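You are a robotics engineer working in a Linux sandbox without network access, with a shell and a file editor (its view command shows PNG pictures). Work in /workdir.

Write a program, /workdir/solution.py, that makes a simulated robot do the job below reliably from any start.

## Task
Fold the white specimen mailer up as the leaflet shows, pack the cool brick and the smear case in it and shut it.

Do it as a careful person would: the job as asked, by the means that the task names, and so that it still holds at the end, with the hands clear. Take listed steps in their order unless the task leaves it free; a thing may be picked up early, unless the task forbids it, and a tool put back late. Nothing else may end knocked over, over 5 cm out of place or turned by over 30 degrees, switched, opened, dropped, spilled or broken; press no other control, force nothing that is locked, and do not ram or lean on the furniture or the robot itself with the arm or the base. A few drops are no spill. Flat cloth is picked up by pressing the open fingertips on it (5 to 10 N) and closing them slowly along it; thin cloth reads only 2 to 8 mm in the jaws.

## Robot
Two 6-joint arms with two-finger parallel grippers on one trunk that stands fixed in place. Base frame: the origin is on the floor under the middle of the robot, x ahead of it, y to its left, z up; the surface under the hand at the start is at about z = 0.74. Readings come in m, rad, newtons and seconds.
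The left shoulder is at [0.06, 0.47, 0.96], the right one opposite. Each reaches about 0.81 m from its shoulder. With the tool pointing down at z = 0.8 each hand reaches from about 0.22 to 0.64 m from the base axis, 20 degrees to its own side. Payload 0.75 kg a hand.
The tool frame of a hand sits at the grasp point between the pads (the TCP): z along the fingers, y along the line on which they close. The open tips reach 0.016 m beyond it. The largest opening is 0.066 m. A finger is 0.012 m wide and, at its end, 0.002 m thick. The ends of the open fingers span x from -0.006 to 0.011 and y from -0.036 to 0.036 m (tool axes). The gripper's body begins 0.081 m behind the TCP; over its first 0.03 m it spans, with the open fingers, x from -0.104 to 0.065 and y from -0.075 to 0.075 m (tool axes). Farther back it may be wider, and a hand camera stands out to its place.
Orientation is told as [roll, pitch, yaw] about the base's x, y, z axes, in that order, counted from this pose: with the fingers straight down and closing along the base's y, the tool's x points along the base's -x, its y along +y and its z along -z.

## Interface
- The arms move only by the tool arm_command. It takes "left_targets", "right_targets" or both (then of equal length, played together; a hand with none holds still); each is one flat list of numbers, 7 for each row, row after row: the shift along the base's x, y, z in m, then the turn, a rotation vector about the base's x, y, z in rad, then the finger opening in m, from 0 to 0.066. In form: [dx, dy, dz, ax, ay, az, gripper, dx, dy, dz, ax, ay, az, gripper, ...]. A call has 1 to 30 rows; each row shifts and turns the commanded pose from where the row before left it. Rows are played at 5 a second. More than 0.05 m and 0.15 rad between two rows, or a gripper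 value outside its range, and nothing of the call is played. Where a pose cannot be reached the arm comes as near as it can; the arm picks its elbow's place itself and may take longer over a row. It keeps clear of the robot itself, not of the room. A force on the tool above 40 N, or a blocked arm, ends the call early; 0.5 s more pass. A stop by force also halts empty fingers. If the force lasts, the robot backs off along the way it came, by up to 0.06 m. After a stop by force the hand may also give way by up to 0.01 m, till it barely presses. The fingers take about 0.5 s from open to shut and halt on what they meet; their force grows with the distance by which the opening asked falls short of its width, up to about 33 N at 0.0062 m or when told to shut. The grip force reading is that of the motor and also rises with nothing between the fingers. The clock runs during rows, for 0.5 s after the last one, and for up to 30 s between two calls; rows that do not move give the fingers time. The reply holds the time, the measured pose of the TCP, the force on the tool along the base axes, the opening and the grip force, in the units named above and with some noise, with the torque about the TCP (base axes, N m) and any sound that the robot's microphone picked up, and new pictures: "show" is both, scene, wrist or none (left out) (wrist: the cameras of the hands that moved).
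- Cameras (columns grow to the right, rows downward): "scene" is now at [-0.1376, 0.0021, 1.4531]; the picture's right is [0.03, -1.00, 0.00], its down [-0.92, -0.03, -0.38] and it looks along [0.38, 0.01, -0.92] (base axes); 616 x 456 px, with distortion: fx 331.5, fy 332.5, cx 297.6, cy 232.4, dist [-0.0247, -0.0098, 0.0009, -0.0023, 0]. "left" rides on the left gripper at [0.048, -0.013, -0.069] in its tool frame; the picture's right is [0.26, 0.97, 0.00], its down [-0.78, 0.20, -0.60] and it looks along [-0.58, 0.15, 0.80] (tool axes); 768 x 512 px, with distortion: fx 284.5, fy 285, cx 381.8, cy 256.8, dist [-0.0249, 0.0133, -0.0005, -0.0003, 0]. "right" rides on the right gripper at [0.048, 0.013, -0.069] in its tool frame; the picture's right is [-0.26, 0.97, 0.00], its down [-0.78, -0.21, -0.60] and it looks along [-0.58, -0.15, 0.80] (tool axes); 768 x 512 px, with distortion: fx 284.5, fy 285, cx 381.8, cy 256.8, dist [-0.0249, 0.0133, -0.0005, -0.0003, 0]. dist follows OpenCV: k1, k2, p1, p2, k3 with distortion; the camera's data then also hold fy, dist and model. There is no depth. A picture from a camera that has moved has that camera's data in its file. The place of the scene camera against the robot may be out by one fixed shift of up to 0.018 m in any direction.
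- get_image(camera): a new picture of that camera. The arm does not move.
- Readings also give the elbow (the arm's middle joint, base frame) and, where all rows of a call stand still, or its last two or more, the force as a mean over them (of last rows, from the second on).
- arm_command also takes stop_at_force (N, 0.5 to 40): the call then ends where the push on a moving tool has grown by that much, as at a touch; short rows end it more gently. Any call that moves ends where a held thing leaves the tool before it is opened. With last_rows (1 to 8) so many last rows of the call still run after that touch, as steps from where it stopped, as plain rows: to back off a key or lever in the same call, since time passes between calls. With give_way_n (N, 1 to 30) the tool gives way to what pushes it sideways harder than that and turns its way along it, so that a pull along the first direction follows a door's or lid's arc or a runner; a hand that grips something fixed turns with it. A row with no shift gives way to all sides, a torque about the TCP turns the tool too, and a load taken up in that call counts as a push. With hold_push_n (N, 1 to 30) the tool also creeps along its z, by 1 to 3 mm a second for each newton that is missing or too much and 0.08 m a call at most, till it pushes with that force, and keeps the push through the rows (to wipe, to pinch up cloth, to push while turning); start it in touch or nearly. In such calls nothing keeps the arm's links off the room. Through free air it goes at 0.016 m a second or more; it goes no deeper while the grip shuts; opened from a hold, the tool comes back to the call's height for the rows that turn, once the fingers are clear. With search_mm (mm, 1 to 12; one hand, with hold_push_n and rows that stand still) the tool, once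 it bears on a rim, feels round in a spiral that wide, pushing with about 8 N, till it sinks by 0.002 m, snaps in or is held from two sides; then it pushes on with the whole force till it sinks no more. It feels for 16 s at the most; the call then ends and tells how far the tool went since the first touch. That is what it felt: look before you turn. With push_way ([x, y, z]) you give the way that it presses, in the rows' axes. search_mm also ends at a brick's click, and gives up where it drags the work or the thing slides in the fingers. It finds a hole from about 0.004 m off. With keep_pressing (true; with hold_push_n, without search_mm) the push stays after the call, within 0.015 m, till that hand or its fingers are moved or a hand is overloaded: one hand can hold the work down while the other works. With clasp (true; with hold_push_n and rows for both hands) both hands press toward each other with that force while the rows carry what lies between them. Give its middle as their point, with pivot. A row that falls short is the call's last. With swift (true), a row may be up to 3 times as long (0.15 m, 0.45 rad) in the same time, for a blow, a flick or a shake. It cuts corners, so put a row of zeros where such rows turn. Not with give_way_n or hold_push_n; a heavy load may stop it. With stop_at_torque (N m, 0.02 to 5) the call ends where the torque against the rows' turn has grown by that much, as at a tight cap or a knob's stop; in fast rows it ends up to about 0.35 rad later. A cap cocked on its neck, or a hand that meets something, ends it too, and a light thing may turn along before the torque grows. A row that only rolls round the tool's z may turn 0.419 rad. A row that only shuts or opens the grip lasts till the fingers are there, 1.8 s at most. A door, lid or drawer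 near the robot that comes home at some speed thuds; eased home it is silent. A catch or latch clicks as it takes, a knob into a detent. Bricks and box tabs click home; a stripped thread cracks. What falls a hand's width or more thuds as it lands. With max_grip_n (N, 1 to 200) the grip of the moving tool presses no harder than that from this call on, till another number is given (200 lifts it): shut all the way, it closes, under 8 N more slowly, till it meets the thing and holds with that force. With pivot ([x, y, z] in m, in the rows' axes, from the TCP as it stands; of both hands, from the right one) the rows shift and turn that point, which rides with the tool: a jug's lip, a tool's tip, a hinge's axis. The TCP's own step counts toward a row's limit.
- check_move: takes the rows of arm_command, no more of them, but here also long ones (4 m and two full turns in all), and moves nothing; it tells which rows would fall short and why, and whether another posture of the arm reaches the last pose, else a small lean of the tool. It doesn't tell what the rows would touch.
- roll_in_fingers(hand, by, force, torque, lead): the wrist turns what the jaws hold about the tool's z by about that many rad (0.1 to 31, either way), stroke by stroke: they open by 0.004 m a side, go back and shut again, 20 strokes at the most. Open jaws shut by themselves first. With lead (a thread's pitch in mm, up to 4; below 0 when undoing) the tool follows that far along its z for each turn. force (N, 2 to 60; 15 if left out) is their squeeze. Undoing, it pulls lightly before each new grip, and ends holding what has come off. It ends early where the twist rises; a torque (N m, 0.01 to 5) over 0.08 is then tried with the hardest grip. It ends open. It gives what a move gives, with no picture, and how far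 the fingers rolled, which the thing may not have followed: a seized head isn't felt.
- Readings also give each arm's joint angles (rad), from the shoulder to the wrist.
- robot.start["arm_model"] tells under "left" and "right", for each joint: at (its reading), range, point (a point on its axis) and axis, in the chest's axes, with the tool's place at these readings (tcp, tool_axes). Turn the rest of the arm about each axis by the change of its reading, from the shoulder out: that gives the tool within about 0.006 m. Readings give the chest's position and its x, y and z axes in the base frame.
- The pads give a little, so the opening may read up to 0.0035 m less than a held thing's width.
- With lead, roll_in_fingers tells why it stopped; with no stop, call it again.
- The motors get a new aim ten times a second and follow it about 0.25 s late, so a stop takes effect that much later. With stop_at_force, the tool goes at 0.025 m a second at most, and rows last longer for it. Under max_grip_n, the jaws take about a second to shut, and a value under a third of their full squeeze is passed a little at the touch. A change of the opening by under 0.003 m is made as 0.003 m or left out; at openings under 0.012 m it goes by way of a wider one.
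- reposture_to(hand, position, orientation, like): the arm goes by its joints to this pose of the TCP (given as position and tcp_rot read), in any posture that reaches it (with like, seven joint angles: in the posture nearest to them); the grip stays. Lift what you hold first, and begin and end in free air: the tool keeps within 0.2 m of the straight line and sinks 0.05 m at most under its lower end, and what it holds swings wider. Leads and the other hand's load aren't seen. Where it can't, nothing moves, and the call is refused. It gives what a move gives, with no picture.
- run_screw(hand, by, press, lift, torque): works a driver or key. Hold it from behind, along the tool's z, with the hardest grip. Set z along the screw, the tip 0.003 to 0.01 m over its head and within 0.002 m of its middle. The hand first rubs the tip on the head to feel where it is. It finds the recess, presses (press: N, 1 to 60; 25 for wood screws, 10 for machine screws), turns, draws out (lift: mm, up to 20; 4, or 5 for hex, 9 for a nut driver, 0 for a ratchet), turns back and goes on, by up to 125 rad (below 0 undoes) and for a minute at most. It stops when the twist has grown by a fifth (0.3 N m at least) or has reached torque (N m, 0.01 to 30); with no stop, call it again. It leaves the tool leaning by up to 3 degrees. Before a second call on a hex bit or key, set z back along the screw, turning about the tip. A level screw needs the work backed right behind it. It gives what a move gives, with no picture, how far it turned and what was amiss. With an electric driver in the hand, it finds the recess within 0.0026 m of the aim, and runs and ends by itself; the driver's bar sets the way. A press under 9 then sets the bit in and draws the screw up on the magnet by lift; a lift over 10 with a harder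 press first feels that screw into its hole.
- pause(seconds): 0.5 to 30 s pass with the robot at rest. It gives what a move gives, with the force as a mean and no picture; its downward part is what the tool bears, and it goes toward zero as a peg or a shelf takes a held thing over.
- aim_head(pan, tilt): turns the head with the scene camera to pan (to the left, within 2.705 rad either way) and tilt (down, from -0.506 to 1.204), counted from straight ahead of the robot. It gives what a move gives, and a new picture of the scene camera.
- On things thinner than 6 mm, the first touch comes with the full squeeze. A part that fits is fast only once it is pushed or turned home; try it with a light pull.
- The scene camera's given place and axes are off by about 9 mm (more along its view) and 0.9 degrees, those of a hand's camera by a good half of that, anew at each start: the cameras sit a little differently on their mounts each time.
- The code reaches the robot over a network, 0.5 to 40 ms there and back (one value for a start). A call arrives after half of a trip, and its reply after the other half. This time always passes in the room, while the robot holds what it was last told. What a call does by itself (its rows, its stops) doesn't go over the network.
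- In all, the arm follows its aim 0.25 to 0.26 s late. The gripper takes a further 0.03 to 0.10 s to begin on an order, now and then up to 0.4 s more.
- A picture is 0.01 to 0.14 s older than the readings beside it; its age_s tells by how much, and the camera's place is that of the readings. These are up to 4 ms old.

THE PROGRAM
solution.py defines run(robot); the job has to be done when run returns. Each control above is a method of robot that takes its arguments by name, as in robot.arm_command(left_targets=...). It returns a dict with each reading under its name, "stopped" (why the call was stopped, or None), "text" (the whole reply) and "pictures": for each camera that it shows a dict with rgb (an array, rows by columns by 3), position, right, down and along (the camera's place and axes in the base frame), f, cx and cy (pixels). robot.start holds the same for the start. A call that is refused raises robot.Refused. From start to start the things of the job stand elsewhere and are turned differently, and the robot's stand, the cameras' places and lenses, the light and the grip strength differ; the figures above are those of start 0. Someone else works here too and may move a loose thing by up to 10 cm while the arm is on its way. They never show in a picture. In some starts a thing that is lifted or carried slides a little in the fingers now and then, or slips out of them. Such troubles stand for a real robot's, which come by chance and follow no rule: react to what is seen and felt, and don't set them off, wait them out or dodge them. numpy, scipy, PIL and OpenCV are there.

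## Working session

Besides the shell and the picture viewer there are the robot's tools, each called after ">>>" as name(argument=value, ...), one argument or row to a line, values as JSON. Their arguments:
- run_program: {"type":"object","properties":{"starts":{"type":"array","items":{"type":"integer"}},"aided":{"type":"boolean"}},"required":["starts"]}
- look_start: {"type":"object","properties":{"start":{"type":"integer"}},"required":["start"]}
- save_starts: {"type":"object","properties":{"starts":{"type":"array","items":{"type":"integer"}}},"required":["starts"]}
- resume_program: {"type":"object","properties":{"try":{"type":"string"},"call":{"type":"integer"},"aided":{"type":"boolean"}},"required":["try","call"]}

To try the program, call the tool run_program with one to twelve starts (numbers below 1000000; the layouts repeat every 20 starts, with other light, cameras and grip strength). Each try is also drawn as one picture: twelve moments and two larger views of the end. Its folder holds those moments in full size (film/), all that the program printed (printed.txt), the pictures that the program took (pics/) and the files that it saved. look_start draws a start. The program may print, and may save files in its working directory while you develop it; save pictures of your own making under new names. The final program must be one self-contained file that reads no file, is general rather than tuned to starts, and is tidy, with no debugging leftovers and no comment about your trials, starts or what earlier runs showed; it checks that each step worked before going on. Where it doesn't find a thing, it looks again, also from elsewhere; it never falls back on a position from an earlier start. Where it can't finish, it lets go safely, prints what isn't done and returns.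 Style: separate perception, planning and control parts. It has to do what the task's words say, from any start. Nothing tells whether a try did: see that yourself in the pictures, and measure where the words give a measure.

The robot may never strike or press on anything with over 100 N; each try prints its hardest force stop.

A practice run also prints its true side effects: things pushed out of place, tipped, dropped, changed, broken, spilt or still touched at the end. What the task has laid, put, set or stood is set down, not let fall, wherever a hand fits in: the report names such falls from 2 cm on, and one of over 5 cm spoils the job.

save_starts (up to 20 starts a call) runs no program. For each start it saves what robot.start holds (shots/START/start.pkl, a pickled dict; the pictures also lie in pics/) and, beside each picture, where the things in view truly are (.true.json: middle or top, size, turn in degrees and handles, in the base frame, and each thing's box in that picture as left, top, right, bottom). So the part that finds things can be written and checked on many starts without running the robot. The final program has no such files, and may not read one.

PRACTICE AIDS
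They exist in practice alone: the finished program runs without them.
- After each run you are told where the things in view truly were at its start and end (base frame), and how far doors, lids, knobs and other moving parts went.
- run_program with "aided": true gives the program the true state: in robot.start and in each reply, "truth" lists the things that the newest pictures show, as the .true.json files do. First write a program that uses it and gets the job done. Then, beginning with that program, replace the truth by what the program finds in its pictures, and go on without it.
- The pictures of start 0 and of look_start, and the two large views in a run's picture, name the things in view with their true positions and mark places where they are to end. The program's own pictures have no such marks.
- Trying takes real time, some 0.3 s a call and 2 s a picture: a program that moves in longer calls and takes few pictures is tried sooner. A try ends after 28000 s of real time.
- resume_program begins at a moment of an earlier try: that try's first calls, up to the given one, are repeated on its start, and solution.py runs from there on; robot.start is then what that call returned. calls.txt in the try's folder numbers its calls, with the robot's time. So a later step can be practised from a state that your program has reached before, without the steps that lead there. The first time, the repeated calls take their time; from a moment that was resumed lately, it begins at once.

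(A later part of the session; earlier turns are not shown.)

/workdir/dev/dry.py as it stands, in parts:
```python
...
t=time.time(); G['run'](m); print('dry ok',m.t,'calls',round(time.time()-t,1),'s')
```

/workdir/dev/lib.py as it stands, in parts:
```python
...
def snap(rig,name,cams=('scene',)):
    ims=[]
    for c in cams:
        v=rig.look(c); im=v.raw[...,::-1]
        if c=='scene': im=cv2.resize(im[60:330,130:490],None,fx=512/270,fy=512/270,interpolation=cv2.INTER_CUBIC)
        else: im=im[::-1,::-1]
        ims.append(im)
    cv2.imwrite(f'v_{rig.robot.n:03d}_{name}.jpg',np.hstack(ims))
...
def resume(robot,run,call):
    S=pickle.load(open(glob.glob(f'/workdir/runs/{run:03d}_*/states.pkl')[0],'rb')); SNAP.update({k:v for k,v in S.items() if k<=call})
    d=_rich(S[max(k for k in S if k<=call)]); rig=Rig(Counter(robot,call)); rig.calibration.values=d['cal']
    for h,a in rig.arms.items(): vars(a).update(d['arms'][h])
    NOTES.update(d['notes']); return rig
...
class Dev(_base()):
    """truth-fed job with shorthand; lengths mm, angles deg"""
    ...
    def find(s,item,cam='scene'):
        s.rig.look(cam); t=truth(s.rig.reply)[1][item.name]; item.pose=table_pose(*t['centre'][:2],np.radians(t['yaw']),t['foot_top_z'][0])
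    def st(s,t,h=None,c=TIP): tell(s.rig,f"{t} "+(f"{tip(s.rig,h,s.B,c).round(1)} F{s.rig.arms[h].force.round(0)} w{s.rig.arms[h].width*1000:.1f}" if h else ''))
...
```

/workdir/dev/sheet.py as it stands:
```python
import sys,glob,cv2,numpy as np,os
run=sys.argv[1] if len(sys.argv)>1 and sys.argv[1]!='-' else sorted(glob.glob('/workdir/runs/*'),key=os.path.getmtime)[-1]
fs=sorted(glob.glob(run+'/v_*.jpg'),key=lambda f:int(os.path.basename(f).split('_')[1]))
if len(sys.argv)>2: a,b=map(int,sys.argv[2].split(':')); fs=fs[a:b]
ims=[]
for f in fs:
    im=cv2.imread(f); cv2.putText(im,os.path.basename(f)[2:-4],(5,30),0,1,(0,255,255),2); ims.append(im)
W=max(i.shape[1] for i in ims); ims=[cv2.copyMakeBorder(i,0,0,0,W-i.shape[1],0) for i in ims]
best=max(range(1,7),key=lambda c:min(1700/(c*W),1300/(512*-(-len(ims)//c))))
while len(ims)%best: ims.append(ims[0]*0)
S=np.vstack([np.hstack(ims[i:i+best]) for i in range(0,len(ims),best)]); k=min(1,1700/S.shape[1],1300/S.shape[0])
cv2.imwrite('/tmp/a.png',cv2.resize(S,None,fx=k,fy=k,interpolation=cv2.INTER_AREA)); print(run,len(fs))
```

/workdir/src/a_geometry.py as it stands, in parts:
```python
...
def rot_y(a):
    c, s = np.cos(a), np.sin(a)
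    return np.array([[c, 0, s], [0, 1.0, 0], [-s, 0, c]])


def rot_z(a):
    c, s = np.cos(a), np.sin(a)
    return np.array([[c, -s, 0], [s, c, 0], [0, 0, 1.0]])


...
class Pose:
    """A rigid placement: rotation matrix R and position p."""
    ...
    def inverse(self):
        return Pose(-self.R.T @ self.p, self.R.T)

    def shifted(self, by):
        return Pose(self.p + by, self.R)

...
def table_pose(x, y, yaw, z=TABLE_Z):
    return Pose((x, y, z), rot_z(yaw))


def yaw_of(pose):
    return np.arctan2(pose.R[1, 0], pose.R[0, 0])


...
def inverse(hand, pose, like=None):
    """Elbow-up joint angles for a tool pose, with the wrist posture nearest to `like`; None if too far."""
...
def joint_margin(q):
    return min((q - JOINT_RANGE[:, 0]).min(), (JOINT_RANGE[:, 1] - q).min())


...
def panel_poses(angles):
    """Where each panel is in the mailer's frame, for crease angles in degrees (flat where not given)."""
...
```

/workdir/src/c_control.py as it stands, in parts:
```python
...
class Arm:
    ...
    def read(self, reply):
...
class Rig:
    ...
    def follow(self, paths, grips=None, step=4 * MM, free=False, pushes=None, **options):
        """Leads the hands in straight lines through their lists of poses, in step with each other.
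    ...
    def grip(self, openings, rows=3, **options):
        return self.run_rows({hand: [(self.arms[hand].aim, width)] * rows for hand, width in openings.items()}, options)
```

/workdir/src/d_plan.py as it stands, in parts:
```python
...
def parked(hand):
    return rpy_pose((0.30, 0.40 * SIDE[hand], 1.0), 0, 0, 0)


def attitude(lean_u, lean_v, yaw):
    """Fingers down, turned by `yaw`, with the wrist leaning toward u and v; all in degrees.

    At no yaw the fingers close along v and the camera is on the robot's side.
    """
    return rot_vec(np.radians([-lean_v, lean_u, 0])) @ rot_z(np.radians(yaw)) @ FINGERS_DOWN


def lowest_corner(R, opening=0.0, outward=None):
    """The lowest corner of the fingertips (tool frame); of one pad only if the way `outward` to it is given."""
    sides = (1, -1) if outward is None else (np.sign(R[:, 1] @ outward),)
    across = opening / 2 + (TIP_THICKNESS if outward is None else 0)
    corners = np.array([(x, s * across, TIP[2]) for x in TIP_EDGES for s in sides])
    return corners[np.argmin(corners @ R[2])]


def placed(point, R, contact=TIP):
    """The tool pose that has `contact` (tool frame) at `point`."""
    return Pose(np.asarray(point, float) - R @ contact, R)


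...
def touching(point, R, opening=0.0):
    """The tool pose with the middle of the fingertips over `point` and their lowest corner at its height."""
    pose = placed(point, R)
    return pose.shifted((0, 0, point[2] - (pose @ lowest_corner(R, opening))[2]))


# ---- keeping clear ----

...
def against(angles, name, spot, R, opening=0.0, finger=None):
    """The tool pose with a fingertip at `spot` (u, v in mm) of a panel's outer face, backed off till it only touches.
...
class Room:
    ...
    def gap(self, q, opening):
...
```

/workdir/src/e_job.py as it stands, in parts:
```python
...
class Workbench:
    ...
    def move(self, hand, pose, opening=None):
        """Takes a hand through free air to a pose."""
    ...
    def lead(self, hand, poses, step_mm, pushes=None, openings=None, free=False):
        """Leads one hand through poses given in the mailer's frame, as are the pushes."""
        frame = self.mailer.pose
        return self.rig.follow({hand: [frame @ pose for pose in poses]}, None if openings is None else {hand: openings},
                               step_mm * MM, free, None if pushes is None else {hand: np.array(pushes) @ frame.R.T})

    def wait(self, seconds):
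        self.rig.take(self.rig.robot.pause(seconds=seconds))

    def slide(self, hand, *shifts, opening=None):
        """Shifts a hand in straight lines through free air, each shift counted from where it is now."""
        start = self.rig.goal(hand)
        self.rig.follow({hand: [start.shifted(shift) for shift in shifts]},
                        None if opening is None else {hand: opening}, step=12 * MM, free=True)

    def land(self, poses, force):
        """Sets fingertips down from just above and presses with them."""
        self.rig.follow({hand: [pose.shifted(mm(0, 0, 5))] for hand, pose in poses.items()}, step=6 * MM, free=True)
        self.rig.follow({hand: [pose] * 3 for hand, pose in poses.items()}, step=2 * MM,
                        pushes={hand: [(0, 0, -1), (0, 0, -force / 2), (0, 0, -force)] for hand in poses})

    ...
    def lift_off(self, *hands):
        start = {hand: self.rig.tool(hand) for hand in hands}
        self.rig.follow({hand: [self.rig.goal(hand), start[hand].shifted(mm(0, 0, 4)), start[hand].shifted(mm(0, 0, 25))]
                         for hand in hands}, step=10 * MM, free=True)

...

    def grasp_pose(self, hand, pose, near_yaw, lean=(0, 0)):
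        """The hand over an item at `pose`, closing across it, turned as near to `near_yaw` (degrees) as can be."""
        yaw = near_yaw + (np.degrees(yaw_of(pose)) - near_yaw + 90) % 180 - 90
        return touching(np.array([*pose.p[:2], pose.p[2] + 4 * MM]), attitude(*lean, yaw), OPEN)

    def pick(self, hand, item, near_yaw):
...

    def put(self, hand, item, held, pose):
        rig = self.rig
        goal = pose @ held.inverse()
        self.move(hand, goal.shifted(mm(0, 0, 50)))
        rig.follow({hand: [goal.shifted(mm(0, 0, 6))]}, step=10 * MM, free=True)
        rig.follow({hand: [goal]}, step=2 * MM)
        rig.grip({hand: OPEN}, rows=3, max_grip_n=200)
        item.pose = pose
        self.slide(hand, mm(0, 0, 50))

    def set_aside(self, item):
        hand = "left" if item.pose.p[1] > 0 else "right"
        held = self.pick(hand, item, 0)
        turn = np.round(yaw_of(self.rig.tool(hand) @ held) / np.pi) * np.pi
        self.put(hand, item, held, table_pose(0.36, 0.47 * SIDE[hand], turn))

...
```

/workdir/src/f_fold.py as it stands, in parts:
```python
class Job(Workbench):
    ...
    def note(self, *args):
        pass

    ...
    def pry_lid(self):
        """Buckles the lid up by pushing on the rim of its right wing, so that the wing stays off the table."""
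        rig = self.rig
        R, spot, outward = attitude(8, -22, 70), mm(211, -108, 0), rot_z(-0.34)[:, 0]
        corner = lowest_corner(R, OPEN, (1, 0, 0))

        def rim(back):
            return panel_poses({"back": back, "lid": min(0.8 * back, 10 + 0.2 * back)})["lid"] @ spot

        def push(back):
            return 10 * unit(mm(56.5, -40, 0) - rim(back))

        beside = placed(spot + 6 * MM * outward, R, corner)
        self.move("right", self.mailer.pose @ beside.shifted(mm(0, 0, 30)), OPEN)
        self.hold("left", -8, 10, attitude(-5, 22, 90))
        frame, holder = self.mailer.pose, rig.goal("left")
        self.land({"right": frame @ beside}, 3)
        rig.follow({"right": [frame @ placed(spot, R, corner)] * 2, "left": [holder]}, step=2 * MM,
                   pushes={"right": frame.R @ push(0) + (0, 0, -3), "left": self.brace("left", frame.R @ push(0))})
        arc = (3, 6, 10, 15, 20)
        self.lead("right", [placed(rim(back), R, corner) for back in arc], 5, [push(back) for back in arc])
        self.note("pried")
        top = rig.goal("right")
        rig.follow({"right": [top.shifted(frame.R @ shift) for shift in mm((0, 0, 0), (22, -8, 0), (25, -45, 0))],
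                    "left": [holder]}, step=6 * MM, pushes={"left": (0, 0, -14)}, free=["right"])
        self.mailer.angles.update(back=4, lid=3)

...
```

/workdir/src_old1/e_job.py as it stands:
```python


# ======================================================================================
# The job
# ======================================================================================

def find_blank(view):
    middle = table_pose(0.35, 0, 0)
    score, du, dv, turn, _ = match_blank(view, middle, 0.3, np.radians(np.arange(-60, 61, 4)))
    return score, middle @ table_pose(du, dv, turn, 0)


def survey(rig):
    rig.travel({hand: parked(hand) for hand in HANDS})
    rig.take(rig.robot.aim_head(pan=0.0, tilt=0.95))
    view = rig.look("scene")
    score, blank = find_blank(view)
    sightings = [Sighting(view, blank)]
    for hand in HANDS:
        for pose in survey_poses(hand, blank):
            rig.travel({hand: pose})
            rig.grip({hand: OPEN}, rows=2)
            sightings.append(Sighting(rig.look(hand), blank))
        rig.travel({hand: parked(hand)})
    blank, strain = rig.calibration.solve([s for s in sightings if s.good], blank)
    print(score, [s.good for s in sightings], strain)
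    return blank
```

```bash
cd /workdir && python3 - <<'E'
p='src/e_job.py'; s=open(p).read()
s=s.replace("pose.p[2] + 4 * MM]), attitude(*lean, yaw), OPEN)","pose.p[2] + 7 * MM]), attitude(*lean, yaw), OPEN)")
open(p,'w').write(s)
p='src/f_fold.py'; s=open(p).read()
s+='''
    # ---- packing ----

    def pack(self, item, level):
        """Lays an item in the middle of the mailer, `level` above the table, with its length from side to side."""
        rig, hand = self.rig, "left" if item.pose.p[1] > 0 else "right"
        held = self.pick(hand, item, 30 * -SIDE[hand])
        width = rig.arms[hand].width
        tool = placed(mm(0, 0, 7) + (0, 0, level), attitude(0, 0, -90 * SIDE[hand]))
        self.move(hand, self.mailer.pose @ tool.shifted(mm(-8, 0, 85)))
        self.lead(hand, [tool.shifted(mm(-4, 0, 45)), tool.shifted(mm(0, 0, 8))], 8, free=True)
        self.note("above")
        self.lead(hand, [tool], 2)
        self.note("down")
        rig.grip({hand: width + 7 * MM}, max_grip_n=200)
        self.lead(hand, [tool.shifted(mm(0, 0, 30)), tool.shifted(mm(-8, 0, 75))], 8, free=True)
        item.pose = self.mailer.pose @ table_pose(0, 0, np.pi / 2, level)
        self.move(hand, parked(hand))

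    # ---- the lid ----

    def pinch_front(self, hand):
        """Holds the mailer by its front wall."""
        pose = placed(mm(-57, SIDE[hand] * 32, 34), attitude(-5, SIDE[hand] * 15, -90 * SIDE[hand]))
        self.move(hand, self.mailer.pose @ pose.shifted(mm(0, 0, 45)), 0.024)
        self.lead(hand, [pose], 8, free=True)
        self.rig.grip({hand: 0.0})
        self.lead(hand, [pose], 2, [(0, 0, -10)])

    def let_go_front(self, hand):
        self.lead(hand, [self.mailer.pose.inverse() @ self.rig.tool(hand)], 4)
        self.rig.grip({hand: 0.024})
        self.slide(hand, mm(0, 0, 45))
        self.move(hand, parked(hand))

    def fold_tuck(self, hand, deepest=115):
        """Takes the tuck flap by its corner and turns it about its crease."""
        s = SIDE[hand]
        R = rot_z(np.radians(-30 * s)) @ attitude(0, 90 * s, 0)

        def pinch(angle):
            return panel_poses({**self.mailer.angles, "tuck": angle})["tuck"] @ placed(mm(243, s * 50, 1.4), R)

        self.move(hand, self.mailer.pose @ pinch(0) @ Pose(mm(0, 0, -60)), 0.06)
        self.lead(hand, [pinch(0)], 8, free=True)
        self.rig.grip({hand: 0.0})
        self.note("pinched")
        self.lead(hand, [pinch(angle) for angle in np.linspace(0, deepest, 9)[1:]], 8)
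        self.wait(6)
        self.note("turned")
        self.lead(hand, [pinch(angle) for angle in np.linspace(deepest, 68, 4)[1:]], 10)
        self.rig.grip({hand: 0.03})
        self.lead(hand, [pinch(68) @ Pose(mm(0, 0, -65))], 10, free=True)
        self.mailer.angles["tuck"] = 66

    def fold_wing(self, hand, deepest=156):
        """Sweeps a wing round with one finger, and squeezes it toward the lid, which the other finger backs."""
        s = SIDE[hand]
        lid, R = panel_poses(self.mailer.angles)["lid"], attitude(0, 90 * s, 0)

        def pad(v, z, opening):
            return lid @ placed(mm(178, s * v, z), R, TIP + (0, np.sign(R[2, 1]) * opening * MM / 2, 0))

        def go(knots, step, free=False):
            self.lead(hand, [pad(*row) for row in knots], step, openings=[row[2] * MM for row in knots], free=free)

        squeezed = 2 * CARD / MM + 49.4 * np.sin(np.radians(deepest))
        arc = [(87.2 + 40 * np.cos(a), 1.4 + 40 * np.sin(a), 62) for a in np.radians((20, 40, 60, 80, 100, 120))]
        self.move(hand, self.mailer.pose @ pad(160, -32, 30), 0.03)
        go([(124, -32, 30)], 8, True)
        go([(125, -5, 40), *arc, (50, 33, 45), (36, 31, 38)], 6)
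        self.note("swept")
        go([(36, squeezed, squeezed)], 3)
        self.wait(6)
        self.note("squeezed")
        go([(40, 33, 45), *arc[:2:-1], (120, 45, 62), (150, 45, 62)], 10, True)
        self.mailer.angles[f"{hand} wing"] = 92

    def shut_lid(self, hand):
        """Pulls the lid down with one finger while the other turns the tuck flap in behind the front wall."""
        s, other = SIDE[hand], OTHER[hand]
        holder = touching(mm(5, -s * 96.5, 61.5), attitude(0, -s * 45, s * 90), OPEN)
        self.move(other, self.mailer.pose @ holder.shifted(mm(0, -s * 5, 22)), OPEN)
        self.land({other: self.mailer.pose @ holder}, 18)

        def hand_attitude(tilt):
            return rot_y(np.radians(-tilt)) @ attitude(0, s * 35, -s * 90)

        def pull(lid, tilt, opening=OPEN, at=202):
            angles = {**self.mailer.angles, "lid": lid}
            return against(angles, "lid", (at, s * 20), hand_attitude(tilt), opening, (1, 0, 0))

        def astride(lid, tuck, depth):
            poses = panel_poses({**self.mailer.angles, "lid": lid, "tuck": tuck})
            behind, before = poses["lid"] @ mm(202, s * 20, 0), poses["tuck"] @ mm(224.4 + depth, s * 20, 0)
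            across = behind - before
            R, opening = hand_attitude(np.degrees(np.arctan2(across[2], across[0]))), np.linalg.norm(across)
            return placed(before, R, lowest_corner(R, opening, (-1, 0, 0))), opening

        start = self.mailer.angles["lid"]
        first = pull(start - 10, 0)
        self.move(hand, self.mailer.pose @ first @ Pose(mm(0, 0, -70)), OPEN)
        self.lead(hand, [first], 8, free=True)
        for part in ((0, 15, 30), (45, 56)):
            self.lead(hand, [pull(lid, 0) for lid in part], 6)
            self.note("lid", part[-1])
        for part in (((56, 70, 36), (56, 85, 36)), ((56, 100, 36), (56, 114, 36)), ((62, 112, 32), (69, 106, 26))):
            poses, openings = zip(*[astride(*row) for row in part])
            self.lead(hand, poses, 4, openings=openings)
            self.note("tuck", part[-1])
        self.lead(hand, [pull(71, 15, 0.06), pull(80, 10, 0.06, 208)], 5, openings=[0.06])
        self.note("in")
        self.lift_off(other)
        self.lead(hand, [pull(91, 5, 0.06, 212)] * 2, 4, [(0, 0, -4), (0, 0, -10)])
        self.wait(4)
        self.note("pressed")
        self.lift_off(hand)
        self.mailer.angles.update(lid=90, tuck=90)
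'''
open(p,'w').write(s)
E
cat > solution.py <<'E'
exec(open('/workdir/dev/lib.py').read())
def run(robot):
    rig=resume(robot,62,295); d=Dev(rig)
    d.see('lid')
    for it,level,h in zip(d.items,(CARD,CARD+0.016),HANDS):
        d.watch=h; d.find(it); d.pack(it,level); d.see('lid'); d.find(it); print((d.B.inverse()@it.pose).p*1000)
    snap(rig,'packed'); d.snaps=True
    d.watch='right'; d.pinch_front('left'); d.fold_tuck('right'); d.see('lid','tuck'); d.fold_wing('right'); d.see('lid','right wing')
    d.move('right',parked('right')); d.let_go_front('left'); d.see(); 
    d.watch='left'; d.pinch_front('right'); d.fold_wing('left'); d.move('left',parked('left')); d.let_go_front('right'); d.see('lid','tuck','left wing','right wing'); snap(rig,'wings')
    d.shut_lid('left'); d.move('left',parked('left')); d.move('right',parked('right')); d.see('lid','tuck'); snap(rig,'end')
E
python3 dev/dry.py
```

```text
  ! ['run:6', 'pack:298'] left body/lid=4
[0.  0.  2.8]
  ! ['pack:295', 'move:33'] right reach 0.595
  ! ['run:6', 'pack:296'] right reach 0.594
  ! ['run:6', 'pack:298'] right reach 0.591
  ! ['run:6', 'pack:301'] right reach 0.593
  ! ['pack:303', 'move:33'] right reach 0.589
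[ 0.   0.  18.8]
  from [ 0.45  0.99  0.79  1.13  1.35 -1.18]
     [ 0.52 -0.05  0.93] [ 0.46  0.94  0.86  1.13  1.3  -1.25]
     [ 0.51 -0.05  0.93] [ 0.49  0.78  1.15  1.16  1.07 -1.63]
     [ 0.51 -0.05  0.93] [ 0.52  0.66  1.39  1.29  0.85 -2.05]
     [ 0.5  -0.05  0.92] [ 0.56  0.59  1.58  1.58  0.69 -2.6 ]
     [ 0.49 -0.05  0.92] [0.59 0.57 1.72 2.01 0.66 3.01]
     [ 0.48 -0.05  0.91] [0.62 0.61 1.81 2.37 0.78 2.41]
     [ 0.48 -0.05  0.9 ] [0.63 0.69 1.83 2.56 0.99 1.96]
     [ 0.48 -0.05  0.9 ] [0.63 0.71 1.83 2.58 1.04 1.89]Traceback (most recent call last):
  File "/workdir/dev/dry.py", line 76, in <module>
    t=time.time(); G['run'](m); print('dry ok',m.t,'calls',round(time.time()-t,1),'s')
                   ~~~~~~~~^^^
  File "solution.py", line 8, in run
    d.watch='right'; d.pinch_front('left'); d.fold_tuck('right'); d.see('lid','tuck'); d.fold_wing('right'); d.see('lid','right wing')
                                            ~~~~~~~~~~~^^^^^^^^^
  File "/workdir/src/f_fold.py", line 333, in fold_tuck
    self.lead(hand, [pinch(angle) for angle in np.linspace(0, deepest, 9)[1:]], 8)
    ~~~~~~~~~^^^^^^^^^^^^^^^^^^^^^^^^^^^^^^^^^^^^^^^^^^^^^^^^^^^^^^^^^^^^^^^^^^^^^
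  File "/workdir/src/e_job.py", line 39, in lead
    return self.rig.follow({hand: [frame @ pose for pose in poses]}, None if openings is None else {hand: openings},
           ~~~~~~~~~~~~~~~^^^^^^^^^^^^^^^^^^^^^^^^^^^^^^^^^^^^^^^^^^^^^^^^^^^^^^^^^^^^^^^^^^^^^^^^^^^^^^^^^^^^^^^^^^
                           step_mm * MM, free, None if pushes is None else {hand: np.array(pushes) @ frame.R.T})
                           ^^^^^^^^^^^^^^^^^^^^^^^^^^^^^^^^^^^^^^^^^^^^^^^^^^^^^^^^^^^^^^^^^^^^^^^^^^^^^^^^^^^^^
  File "/workdir/src/c_control.py", line 209, in follow
    return self.play({hand: self.solve_path(hand, [row[0] for row in rows]) for hand, rows in dense.items()},
                            ~~~~~~~~~~~~~~~^^^^^^^^^^^^^^^^^^^^^^^^^^^^^^^^
  File "/workdir/dev/dry.py", line 69, in sp
    try: return _sp(s,hand,poses)
                ~~~^^^^^^^^^^^^^^
  File "/workdir/src/c_control.py", line 120, in solve_path
    raise Unfinished(f"the {hand} hand cannot reach {np.round(pose.p, 3)}")
dry.Unfinished: the right hand cannot reach [ 0.49 -0.05  0.92]
```

```bash
cd /workdir && python3 - <<'E'
p='src/e_job.py'; s=open(p).read()
i,j=s.index("    def grasp_pose"),s.index("    def put(")
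s=s[:i]+'''    def pick(self, hand, item):
        rig = self.rig
        self.move(hand, best_grasp(hand, item.pose).shifted(mm(0, 0, 70)), OPEN)
        self.find(item, hand)
        grasp = min(grasps(hand, item.pose), key=lambda pose: rig.tool(hand).gap(pose)[1])
        rig.follow({hand: [grasp.shifted(mm(0, 0, 25))]}, step=12 * MM, free=True)
        rig.follow({hand: [grasp]}, step=5 * MM, free=True)
        rig.grip({hand: 0.0}, rows=2, max_grip_n=14)
        held, item.pose = rig.tool(hand).inverse() @ item.pose, None
        self.slide(hand, mm(0, 0, 60))
        return held

'''+s[j:]
s=s.replace("held = self.pick(hand, item, 0)","held = self.pick(hand, item)")
s=s.replace("turn = np.round(yaw_of(self.rig.tool(hand) @ held) / np.pi) * np.pi","turn = np.round(yaw_of(self.rig.tool(hand) @ held) / (np.pi / 2)) * np.pi / 2")
open(p,'w').write(s)
p='src/d_plan.py'; s=open(p).read()
s=s.replace('''# ---- keeping clear ----''','''def crosswise_grasp(hand):
    """The hand round a flat block that lies along v: it grips the upper half, and leans toward its own side."""
    return touching(mm(0, 0, 6), attitude(0, 16 * SIDE[hand], -90 * SIDE[hand]), OPEN)


def grasps(hand, pose):
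    return [pose @ Pose(R=rot_z(turn)) @ crosswise_grasp(hand) for turn in (-np.pi / 2, np.pi / 2)]


def ease(hand, pose):
    """How far an arm stays from its limits at a pose."""
    q = inverse(hand, pose)
    return -1.0 if q is None else min(joint_margin(q), q[4] - 0.1, q[2] - 0.3)


def best_grasp(hand, pose):
    return max(grasps(hand, pose), key=lambda grasp: min(ease(hand, grasp.shifted((0, 0, z))) for z in (0, 0.07)))


# ---- keeping clear ----''')
open(p,'w').write(s)
p='src/f_fold.py'; s=open(p).read()
s=s.replace("held = self.pick(hand, item, 30 * -SIDE[hand])","self.pick(hand, item)")
s=s.replace("tool = placed(mm(0, 0, 7) + (0, 0, level), attitude(0, 0, -90 * SIDE[hand]))","tool = crosswise_grasp(hand).shifted((-MM, 0, level))")
s=s.replace("R = rot_z(np.radians(-30 * s)) @ attitude(0, 90 * s, 0)","R = rot_z(np.radians(-30 * s)) @ attitude(0, 90 * s, 180)")
open(p,'w').write(s)
E
python3 dev/dry.py
```

```text
  ! ['run:6', 'pack:296'] left body/lid=5
  ! ['run:6', 'pack:298'] left body/lid=4
  ! ['run:6', 'pack:301'] left body/lid=5
[0.  0.  2.8]
  ! ['pack:292', 'pick:80'] right pitch 0.20
  ! ['pack:292', 'pick:81'] right pitch 0.10
  ! ['pick:84', 'slide:48'] right pitch 0.15
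[ 0.   0.  18.8]
  ! ['run:8', 'fold_tuck:333'] right f+/tuck=-10 f-/tuck=-0 f-/RW=4
  ! ['fold_wing:356', 'go:350'] right body/RW=-4 cam/RW=1
  ! ['fold_wing:358', 'go:350'] right body/RW=-4 cam/RW=2
  ! ['fold_wing:361', 'go:350'] right body/RW=-0 cam/RW=0
  ! ['fold_wing:356', 'go:350'] left body/LW=-5 cam/LW=5
  ! ['fold_wing:358', 'go:350'] left body/LW=-4
  ! ['fold_wing:361', 'go:350'] left body/LW=-1 cam/LW=5
  ! ['run:11', 'shut_lid:388'] left body/tuck=3
  ! ['run:11', 'shut_lid:394'] left pitch 0.07
  ! ['run:11', 'shut_lid:394'] left pitch 0.18
  ! ['run:11', 'shut_lid:396'] left pitch 0.05
dry ok 74 calls 1.6 s
```

```bash
cd /workdir && python3 - <<'E'
p='src/d_plan.py'; s=open(p).read()
i,j=s.index("def crosswise_grasp"),s.index("# ---- keeping clear")
s=s[:i]+'''def ease(hand, pose):
    """How far an arm stays from its limits at a pose."""
    q = inverse(hand, pose)
    return -1.0 if q is None else min(joint_margin(q), q[4] - 0.1, q[2] - 0.3)


def best_grip(hand, pose):
    """The hand's pose in the frame of a flat block: across its upper half, leaning along it where the arm can."""
    def comfort(grip):
        return min(0.25, *(ease(hand, (pose @ grip).shifted((0, 0, z))) for z in (0, 0.07)))

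    s = SIDE[hand]
    return max((Pose(R=rot_z(turn)) @ touching(mm(0, 0, 6), attitude(0, lean * s, -90 * s), OPEN)
                for lean in (16, 24, 8, 3) for turn in (-np.pi / 2, np.pi / 2)), key=comfort)


'''+s[j:]
open(p,'w').write(s)
p='src/e_job.py'; s=open(p).read()
s=s.replace('''        self.move(hand, best_grasp(hand, item.pose).shifted(mm(0, 0, 70)), OPEN)
        self.find(item, hand)
        grasp = min(grasps(hand, item.pose), key=lambda pose: rig.tool(hand).gap(pose)[1])
''','''        grip = best_grip(hand, item.pose)
        self.move(hand, (item.pose @ grip).shifted(mm(0, 0, 70)), OPEN)
        self.find(item, hand)
        grasp = item.pose @ grip
''')
s=s.replace("held, item.pose = rig.tool(hand).inverse() @ item.pose, None","held, item.pose = grip.inverse(), None")
open(p,'w').write(s)
p='src/f_fold.py'; s=open(p).read()
s=s.replace("        self.pick(hand, item)\n","        held = self.pick(hand, item)\n")
s=s.replace("tool = crosswise_grasp(hand).shifted((-MM, 0, level))","tool = max((table_pose(-MM, 0, turn, level) @ held.inverse() for turn in (-np.pi / 2, np.pi / 2)),\n                   key=lambda pose: -SIDE[hand] * pose.R[1, 2])")
s=s.replace('''        def hand_attitude(tilt):
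            return rot_y(np.radians(-tilt)) @ attitude(0, s * 35, -s * 90)''','''        def hand_attitude(lid, tilt):
            return rot_y(np.radians(-tilt)) @ attitude(0, s * np.interp(lid, (0, 50), (35, 6)), -s * 90)''')
s=s.replace("hand_attitude(tilt), opening, (1","hand_attitude(lid, tilt), opening, (1").replace("hand_attitude(np.degrees","hand_attitude(lid, np.degrees")
s=s.replace("attitude(0, -s * 45, s * 90), OPEN)","attitude(0, -s * 42, -s * 90), OPEN)").replace("s * 20","s * 30")
open(p,'w').write(s)
p='dev/lib.py'; s=open(p).read()
s=s.replace("item.pose=table_pose(*t['centre'][:2],np.radians(t['yaw']),t['foot_top_z'][0])","y=np.radians(t['yaw']); y=y if item.pose is None else y+np.pi*np.round((yaw_of(item.pose)-y)/np.pi); item.pose=table_pose(*t['centre'][:2],y,t['foot_top_z'][0])")
open(p,'w').write(s)
E
python3 dev/dry.py
```

```text
  ! ['run:6', 'pack:297'] left body/lid=5
  ! ['run:6', 'pack:299'] left body/lid=4
  ! ['run:6', 'pack:302'] left body/lid=5
[0.  0.  2.8]
  ! ['pack:296', 'move:33'] right reach 0.585
[ 0.   0.  18.8]
  ! ['run:8', 'fold_tuck:334'] right f+/tuck=-10 f-/tuck=-0 f-/RW=4
  ! ['fold_wing:357', 'go:351'] right body/RW=-4 cam/RW=1
  ! ['fold_wing:359', 'go:351'] right body/RW=-4 cam/RW=2
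  ! ['fold_wing:362', 'go:351'] right body/RW=-0 cam/RW=0
  ! ['fold_wing:357', 'go:351'] left body/LW=-5 cam/LW=5
  ! ['fold_wing:359', 'go:351'] left body/LW=-4
  ! ['fold_wing:362', 'go:351'] left body/LW=-1 cam/LW=5
dry ok 74 calls 1.6 s
```

>>> resume_program(
  try="062_start12",
  call=295,
  aided=true,
)

```text
start 12: the program ran to its end; ended at 895 s after 112 calls; force stops 1, the hardest at 55 N; side effects: none; picture: runs/063_start12/film.png
truly, at the start (base frame, m): white specimen mailer middle [0.336, 0.004, 0.741], turned -88.0 degrees; cool brick middle [0.305, 0.377, 0.748], turned -115.0 degrees; white specimen mailer inside top [0.34, 0.004, 0.743], turned -88.0 degrees; smear case middle [0.434, -0.285, 0.748], turned 118.0 degrees; white specimen mailer left inner wall middle [0.328, 0.195, 0.741], turned to 0.0 degrees (shut 90.0, open 0.0); white specimen mailer left wall top middle [0.329, 0.164, 0.741], turned to 0.0 degrees (shut 90.0, open 0.0); white specimen mailer left outer wall middle [0.331, 0.131, 0.741], turned to -0.0 degrees (shut 90.0, open 0.0); white specimen mailer left back ear middle [0.415, 0.127, 0.741], turned to 0.0 degrees (shut 90.0, open 0.0); white specimen mailer left front ear middle [0.247, 0.12, 0.741], turned to -0.0 degrees (shut 90.0, open 0.0); white specimen mailer left lid wing middle [0.502, 0.119, 0.741], turned to 0.0 degrees (shut 90.0, open 0.0); white specimen mailer right front ear middle [0.257, -0.119, 0.741], turned to -0.0 degrees (shut 90.0, open 0.0); white specimen mailer back wall middle [0.421, 0.007, 0.741], turned to -0.0 degrees (shut 90.0, open 0.0); white specimen mailer right outer wall middle [0.341, -0.123, 0.741], turned to -0.0 degrees (shut 90.0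, open 0.0); white specimen mailer front wall middle [0.251, 0.0, 0.741], turned to 0.0 degrees (shut 90.0, open 0.0); white specimen mailer right wall top middle [0.342, -0.156, 0.741], turned to 0.0 degrees (shut 90.0, open 0.0); white specimen mailer right inner wall middle [0.344, -0.188, 0.741], turned to 0.0 degrees (shut 90.0, open 0.0)
truly, at the end (base frame, m): white specimen mailer middle [0.343, 0.008, 0.741], turned -77.0 degrees; cool brick middle [0.351, 0.007, 0.751], turned 102.0 degrees; white specimen mailer inside top [0.347, 0.009, 0.743], turned -77.0 degrees; smear case middle [0.352, 0.01, 0.768], turned -79.0 degrees; white specimen mailer left lid wing middle [0.368, 0.123, 0.855], turned to 15.9 degrees (shut 90.0, open 0.0); white specimen mailer left wall top middle [0.323, 0.101, 0.8], turned to 86.9 degrees (shut 90.0, open 0.0); white specimen mailer right lid wing middle [0.423, -0.085, 0.855], turned to -6.0 degrees (shut 90.0, open 0.0); white specimen mailer right wall top middle [0.364, -0.085, 0.8], turned to 81.1 degrees (shut 90.0, open 0.0); white specimen mailer right outer wall middle [0.365, -0.089, 0.771], turned to 89.6 degrees (shut 90.0, open 0.0); white specimen mailer right inner wall middle [0.363, -0.082, 0.772], turned to 98.1 degrees (shut 90.0, open 0.0); white specimen mailer tuck flap middle [0.375, 0.015, 0.922], turned to 57.5 degrees (shut 90.0, open 0.0); white specimen mailer lid middle [0.397, 0.02, 0.854], turned to 1.4 degrees (shut 90.0, open 0.0)
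truly, parts that move: white specimen mailer left inner wall turns from 90 (shut) to 0 (open) degrees: 0 at the start, 0 to 109 on the way, 98.6 at the end; white specimen mailer left wall top turns from 90 (shut) to 0 (open) degrees: 0 at the start, 0 to 87.1 on the way, 86.9 at the end; white specimen mailer left outer wall turns from 90 (shut) to 0 (open) degrees: -0 at the start, -0 to 90.4 on the way, 89.5 at the end; white specimen mailer left back ear turns from 90 (shut) to 0 (open) degrees: 0 at the start, 0 to 91 on the way, 89.5 at the end; white specimen mailer left front ear turns from 90 (shut) to 0 (open) degrees: -0 at the start, -0 to 90.1 on the way, 89.5 at the end; white specimen mailer left lid wing turns from 90 (shut) to 0 (open) degrees: 0 at the start, 0 to 39.7 on the way, 15.9 at the end; white specimen mailer right front ear turns from 90 (shut) to 0 (open) degrees: -0 at the start, -0 to 90 on the way, 89.5 at the end; white specimen mailer back wall turns from 90 (shut) to 0 (open) degrees: -0 at the start, -0 to 91.3 on the way, 90 at the end
 [401.3   8. ] 3.3 lid=-24
#306 above [ 1.6 -0.3 19.2] F[-3.  4.  1.] w51.5 back=88.9 front=89.0 LBE=89.5 LI=98.7 LT=80.5 lid=-24.1 RI=98.1 RT=81.1 RW=5.5 n11 [400, 8, 742] -87.0 
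#308 down [-0.4  1.  10.5] F[ 1. -2.  1.] w51.5 lid=-25.6 n11 [400, 8, 742] -87.0 1
box [400.5   8. ] 3.0 lid=-24
[-2.5   0.13  2.6 ]
#323 above [-0.6 -1.1 32.6] F[-0.  0.  1.] w39.4 lid=-28.2 n10 [399, 8, 741] -87.0 
#325 down [ 0.5  1.  24.7] F[3. 4. 9.] w39.4  n10 [399, 8, 741] -87.0 
box [400.5   8. ] 3.0 lid=-24
[-2.29  4.13 18.6 ]
#339 pinched [116.4 -47.8 174.2] F[-6. -3.  0.] w2.0 lid=-31.7 tuck=3.3 n10 [397, 8, 744] -87.0 2
#343 turned [ 87.2 -48.  160.7] F[-3. -2.  4.] w2.0 front=86.8 lid=-23.8 tuck=112.1 n9 [398, 9, 741] -86.0 
box [399.2   8.7] 3.7 lid=-25 tuck=65
#351 swept [101.7 -63.4 120.3] F[-0. -8.  3.] w37.1 back=91.3 front=90.3 lid=-11.2 RW=37.1 tuck=65.2 n9 [407, 22, 746] -79.0 5
#354 squeezed [ 96.2 -59.1 120.8] F[ 8. -3. -4.] w25.7 lid=-9.0 n9 [407, 22, 747] -79.0 5
box [404.5  17. ] 7.1 lid=-9 RW=19
box [402.5  16. ] 6.0
#370 swept [ 90.3  65.2 124.7] F[-0. 11.  4.] w39.4 LW=39.5 lid=2.3 RW=18.8 n10 [412, 2, 746] -93.0 4
#373 squeezed [ 83.2  59.8 127.3] F[ 6.  5. -4.] w24.6 lid=3.9 n7 [413, 0, 746] -94.0 5
box [398.5  16. ] 7.0 lid=-6 tuck=65 LW=21 RW=19
#388 lid 30 [-17.6  29.7 135.7] F[-2.  4.  0.] w65.5 front=89.4 LW=19.8 lid=19.3 RW=-1.8 n10 [385, 19, 742] -75.0 
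#390 lid 56 [-33.9  28.  126. ] F[-3.  8. 15.] w65.9 LO=89.6 LT=82.1 LW=16.5 lid=24.7 tuck=58.8 n10 [375, 16, 741] -74.0 
#392 tuck (56, 85, 36) [-28.3  23.2 117.6] F[1. 1. 9.] w48.4 lid=15.2 RW=-9.4 tuck=99.2 n10 [358, 7, 741] -73.0 
#394 tuck (56, 114, 36) [-33.2  19.4 100.7] F[-1.  2.  8.] w46.8 back=90.0 LT=87.1 LW=13.0 RW=-30.5 tuck=104.2 n9 [364, 7, 741] -73.0 
#396 tuck (69, 106, 26) [-32.5  18.  100.6] F[-6.  9. 20.] w46.8 RW=-27.9 tuck=102.6 n4 [366, 6, 742] -73.0 
#398 in [-42.5  23.4 101.9] F[-2. 10. 28.] w63.6 RW=-17.6 tuck=64.5 n5 [359, 8, 741] -71.0 
  <400 arm_command> stops so far: 1, the hardest at 55 N stopped in row 5 (left hand): the force on the tool passed its limit at 55 N (the readings are from after the stop)
  <401 pause> stops so far: 1, the hardest at 55 N
#402 pressed [-40.7  28.4  78.8] F[-0. -0.  4.] w59.7 back=91.2 LW=15.9 tuck=89.2 n8 [340, 3, 741] -75.0 
  <403 arm_command> stops so far: 1, the hardest at 55 N
  <404 arm_command> stops so far: 1, the hardest at 55 N
  <405 arm_command> stops so far: 1, the hardest at 55 N
box [344.7   8.1] 12.6 lid=1 tuck=58
```

```bash
cd /workdir && python3 dev/sheet.py
```

```text
/workdir/runs/063_start12 16
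```

View /tmp/a.png

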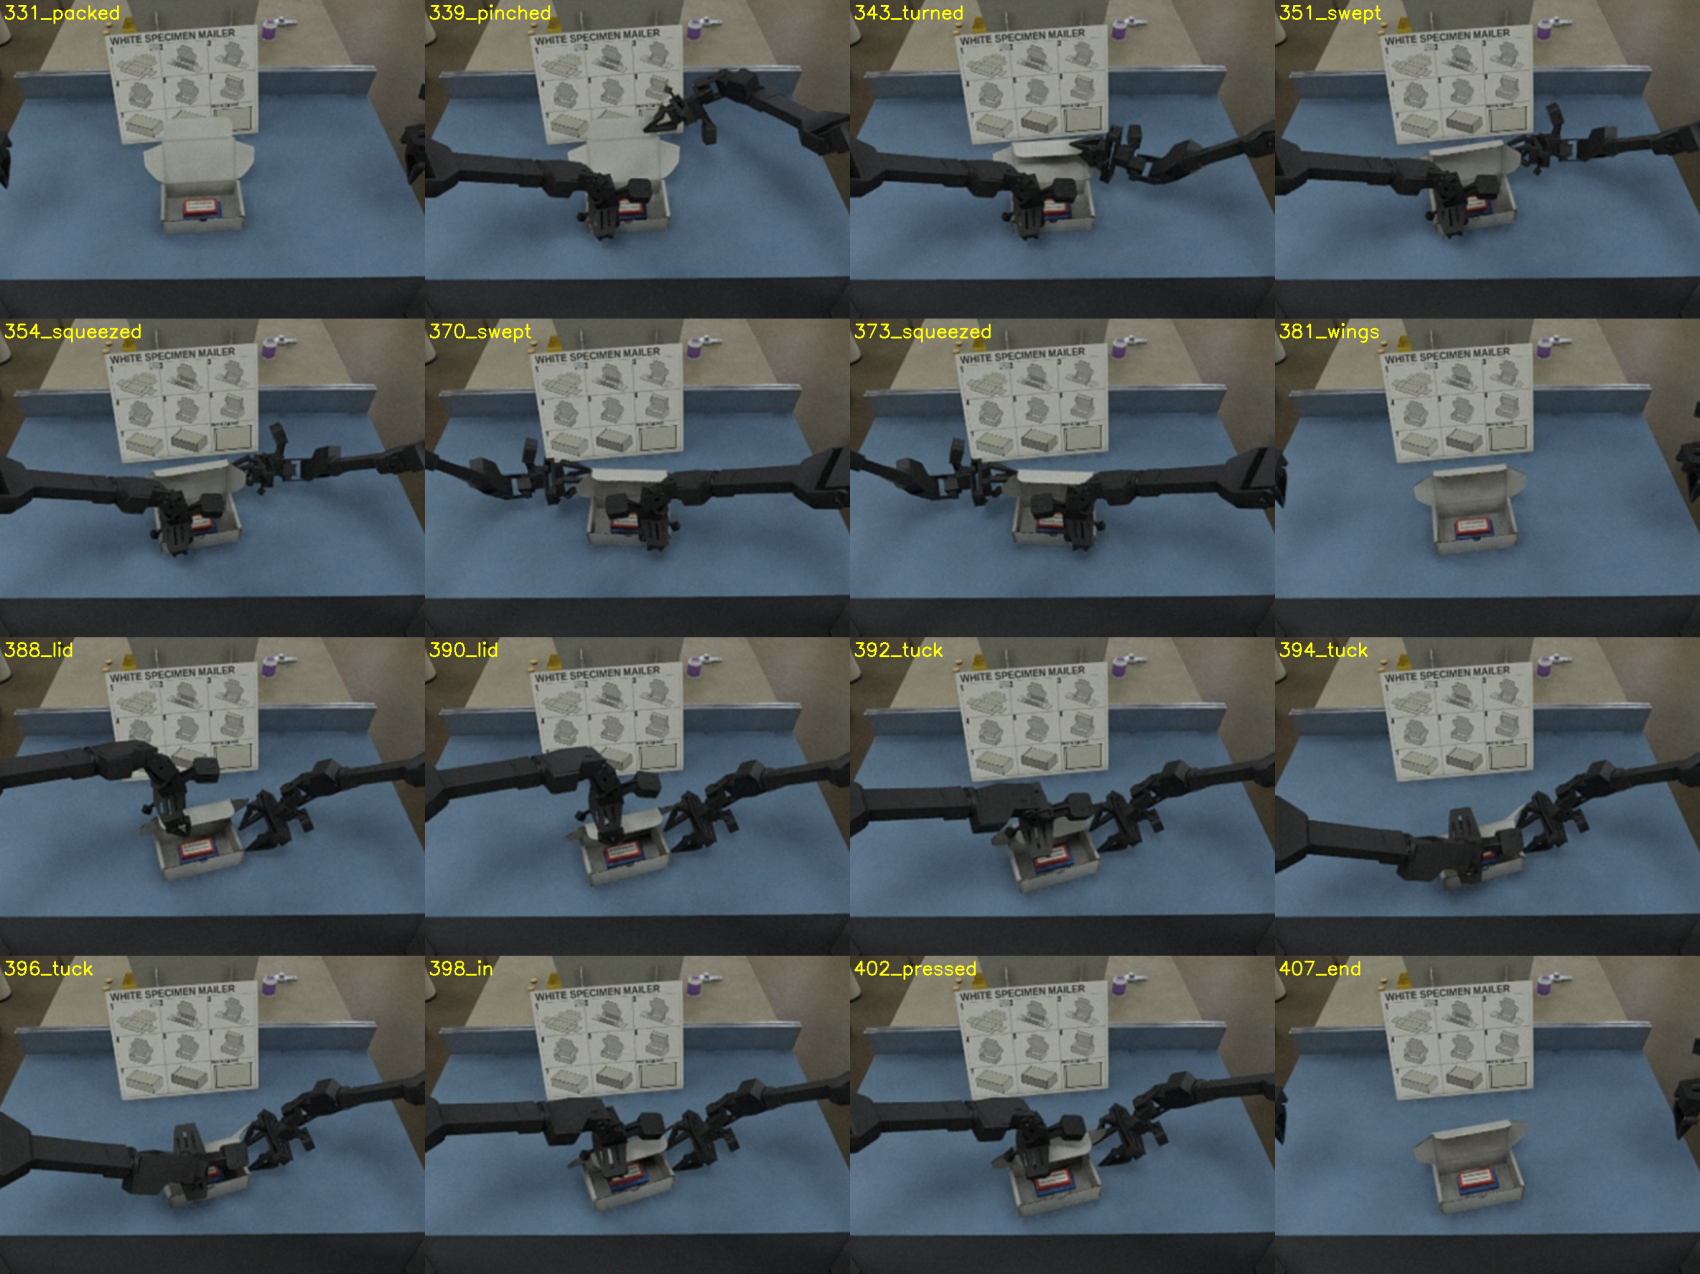

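```bash
cd /workdir && python3 - <<'E'
p='src/f_fold.py'; s=open(p).read()
i,j=s.index("    def pinch_front"),s.index("    def shut_lid")
s=s[:i]+'''    def hold_wall(self, hand):
        """Holds the mailer down by the top of the side wall, clear of the wing's way."""
        s = SIDE[hand]
        pose = touching(mm(0, s * 94, 61.5), attitude(0, s * 42, s * 90), OPEN)
        self.move(hand, self.mailer.pose @ pose.shifted(mm(0, s * 5, 22)), OPEN)
        self.land({hand: self.mailer.pose @ pose}, 18)

    def turn_flap(self, hand, name, grip, deepest, rest):
        """Pinches a flap of the lid with the hand at `grip` (in the flat blank) and turns it about its crease."""
        def pinch(angle):
            return panel_poses({**self.mailer.angles, name: angle})[name] @ grip

        start, away = self.mailer.angles[name], Pose(mm(0, 0, -55))
        self.move(hand, self.mailer.pose @ pinch(start) @ away, 0.06)
        self.lead(hand, [pinch(start)], 8, free=True)
        self.rig.grip({hand: 0.0})
        self.note("pinched")
        self.lead(hand, [pinch(angle) for angle in np.linspace(start, deepest, 9)[1:]], 8)
        self.wait(6)
        self.note("turned")
        self.lead(hand, [pinch(angle) for angle in np.linspace(deepest, rest, 4)[1:]], 10)
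        self.rig.grip({hand: 0.03})
        self.lead(hand, [pinch(rest) @ away], 10, free=True)
        self.mailer.angles[name] = rest

    def fold_tuck(self, hand):
        s = SIDE[hand]
        grip = placed(mm(243, s * 50, 1.4), rot_z(np.radians(-30 * s)) @ attitude(0, 90 * s, 180))
        self.turn_flap(hand, "tuck", grip, 115, 66)

    def fold_wing(self, hand, deepest=156):
        """Turns a wing in, then squeezes it far over toward the lid, so that it springs back to square."""
        s, wing = SIDE[hand], f"{hand} wing"
        grip = placed(mm(172, s * 104, 1.4), rot_z(np.radians(-15 * s)) @ attitude(0, 90 * s, 0))
        self.turn_flap(hand, wing, grip, 100, 58)
        self.note("let go")
        lid, R = panel_poses(self.mailer.angles)["lid"], attitude(0, 90 * s, 0)

        def pad(v, z, opening):
            return lid @ placed(mm(178, s * v, z), R, TIP + (0, np.sign(R[2, 1]) * opening * MM / 2, 0))

        def go(knots, step, free=False):
            self.lead(hand, [pad(*row) for row in knots], step, openings=[row[2] * MM for row in knots], free=free)

        squeezed = 2 * CARD / MM + 49.4 * np.sin(np.radians(deepest))
        self.move(hand, self.mailer.pose @ pad(150, 26, 60), 0.06)
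        go([(125, 26, 60)], 8, True)
        go([(105, 28, 60), (92, 34, 60), (78, 36, 56), (50, 33, 45), (36, 31, 38)], 5)
        self.note("swept")
        go([(36, squeezed, squeezed)], 3)
        self.wait(6)
        self.note("squeezed")
        go([(40, 33, 45), (70, 40, 56), (100, 40, 60), (150, 40, 60)], 10, True)
        self.mailer.angles[wing] = 92

'''+s[j:]
i,j=s.index("        holder = touching(mm(5"),s.index("        def hand_attitude")
s=s[:i]+"\n"+s[j:]
open(p,'w').write(s)
E
cat > solution.py <<'E'
exec(open('/workdir/dev/lib.py').read())
def run(robot):
    rig=resume(robot,63,331); d=Dev(rig)
    d.see('lid'); d.snaps=True
    d.watch='right'; d.hold_wall('left'); d.fold_tuck('right'); d.note('tuck'); d.fold_wing('right'); d.note('wing')
    d.move('right',parked('right')); d.lift_off('left'); d.move('left',parked('left')); d.see('lid','tuck','right wing')
    d.watch='left'; d.hold_wall('right'); d.fold_wing('left'); d.move('left',parked('left')); d.see('lid','tuck','left wing','right wing'); snap(rig,'wings')
E
python3 dev/dry.py
```

```text
  ! ['fold_tuck:336', 'turn_flap:325'] right f+/tuck=-10 f-/tuck=-0 f-/RW=4
  ! ['fold_wing:342', 'turn_flap:325'] right pitch -0.97 margin 0.06 [ 0.73  0.46  1.91  2.99  0.18 -2.71]
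  ! ['fold_wing:342', 'turn_flap:328'] right pitch -0.86
  ! ['fold_wing:342', 'turn_flap:330'] right pitch -0.16
  ! ['fold_wing:353', 'move:33'] right pitch -0.08
  from [ 0.32  0.8   1.61  1.6   1.23 -1.91]
     [0.48 0.13 0.86] [ 0.33  0.76  1.66  1.63  1.17 -1.92]
     [0.47 0.13 0.86] [ 0.41  0.6   1.88  1.85  0.89 -1.99]
     [0.47 0.12 0.87] [ 0.53  0.48  2.01  2.17  0.59 -2.11]
     [0.46 0.12 0.87] [ 0.69  0.41  2.03  2.84  0.3  -2.56]
     [0.46 0.11 0.87] [ 0.84  0.42  1.95  1.23 -0.3  -0.75]
     [0.46 0.1  0.87] [ 0.95  0.49  1.78  1.85 -0.61 -1.22]
     [0.46 0.09 0.87] [ 1.02  0.63  1.52  2.09 -0.96 -1.35]
     [0.46 0.09 0.87] [ 1.03  0.66  1.46  2.12 -1.04 -1.37]Traceback (most recent call last):
  File "/workdir/dev/dry.py", line 76, in <module>
    t=time.time(); G['run'](m); print('dry ok',m.t,'calls',round(time.time()-t,1),'s')
                   ~~~~~~~~^^^
  File "solution.py", line 7, in run
    d.watch='left'; d.hold_wall('right'); d.fold_wing('left'); d.move('left',parked('left')); d.see('lid','tuck','left wing','right wing'); snap(rig,'wings')
                                          ~~~~~~~~~~~^^^^^^^^
  File "/workdir/src/f_fold.py", line 342, in fold_wing
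    self.turn_flap(hand, wing, grip, 100, 58)
    ~~~~~~~~~~~~~~^^^^^^^^^^^^^^^^^^^^^^^^^^^
  File "/workdir/src/f_fold.py", line 325, in turn_flap
    self.lead(hand, [pinch(angle) for angle in np.linspace(start, deepest, 9)[1:]], 8)
    ~~~~~~~~~^^^^^^^^^^^^^^^^^^^^^^^^^^^^^^^^^^^^^^^^^^^^^^^^^^^^^^^^^^^^^^^^^^^^^^^^^
  File "/workdir/src/e_job.py", line 39, in lead
    return self.rig.follow({hand: [frame @ pose for pose in poses]}, None if openings is None else {hand: openings},
           ~~~~~~~~~~~~~~~^^^^^^^^^^^^^^^^^^^^^^^^^^^^^^^^^^^^^^^^^^^^^^^^^^^^^^^^^^^^^^^^^^^^^^^^^^^^^^^^^^^^^^^^^^
                           step_mm * MM, free, None if pushes is None else {hand: np.array(pushes) @ frame.R.T})
                           ^^^^^^^^^^^^^^^^^^^^^^^^^^^^^^^^^^^^^^^^^^^^^^^^^^^^^^^^^^^^^^^^^^^^^^^^^^^^^^^^^^^^^
  File "/workdir/src/c_control.py", line 209, in follow
    return self.play({hand: self.solve_path(hand, [row[0] for row in rows]) for hand, rows in dense.items()},
                            ~~~~~~~~~~~~~~~^^^^^^^^^^^^^^^^^^^^^^^^^^^^^^^^
  File "/workdir/dev/dry.py", line 69, in sp
    try: return _sp(s,hand,poses)
                ~~~^^^^^^^^^^^^^^
  File "/workdir/src/c_control.py", line 120, in solve_path
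    raise Unfinished(f"the {hand} hand cannot reach {np.round(pose.p, 3)}")
dry.Unfinished: the left hand cannot reach [0.46 0.12 0.87]
```

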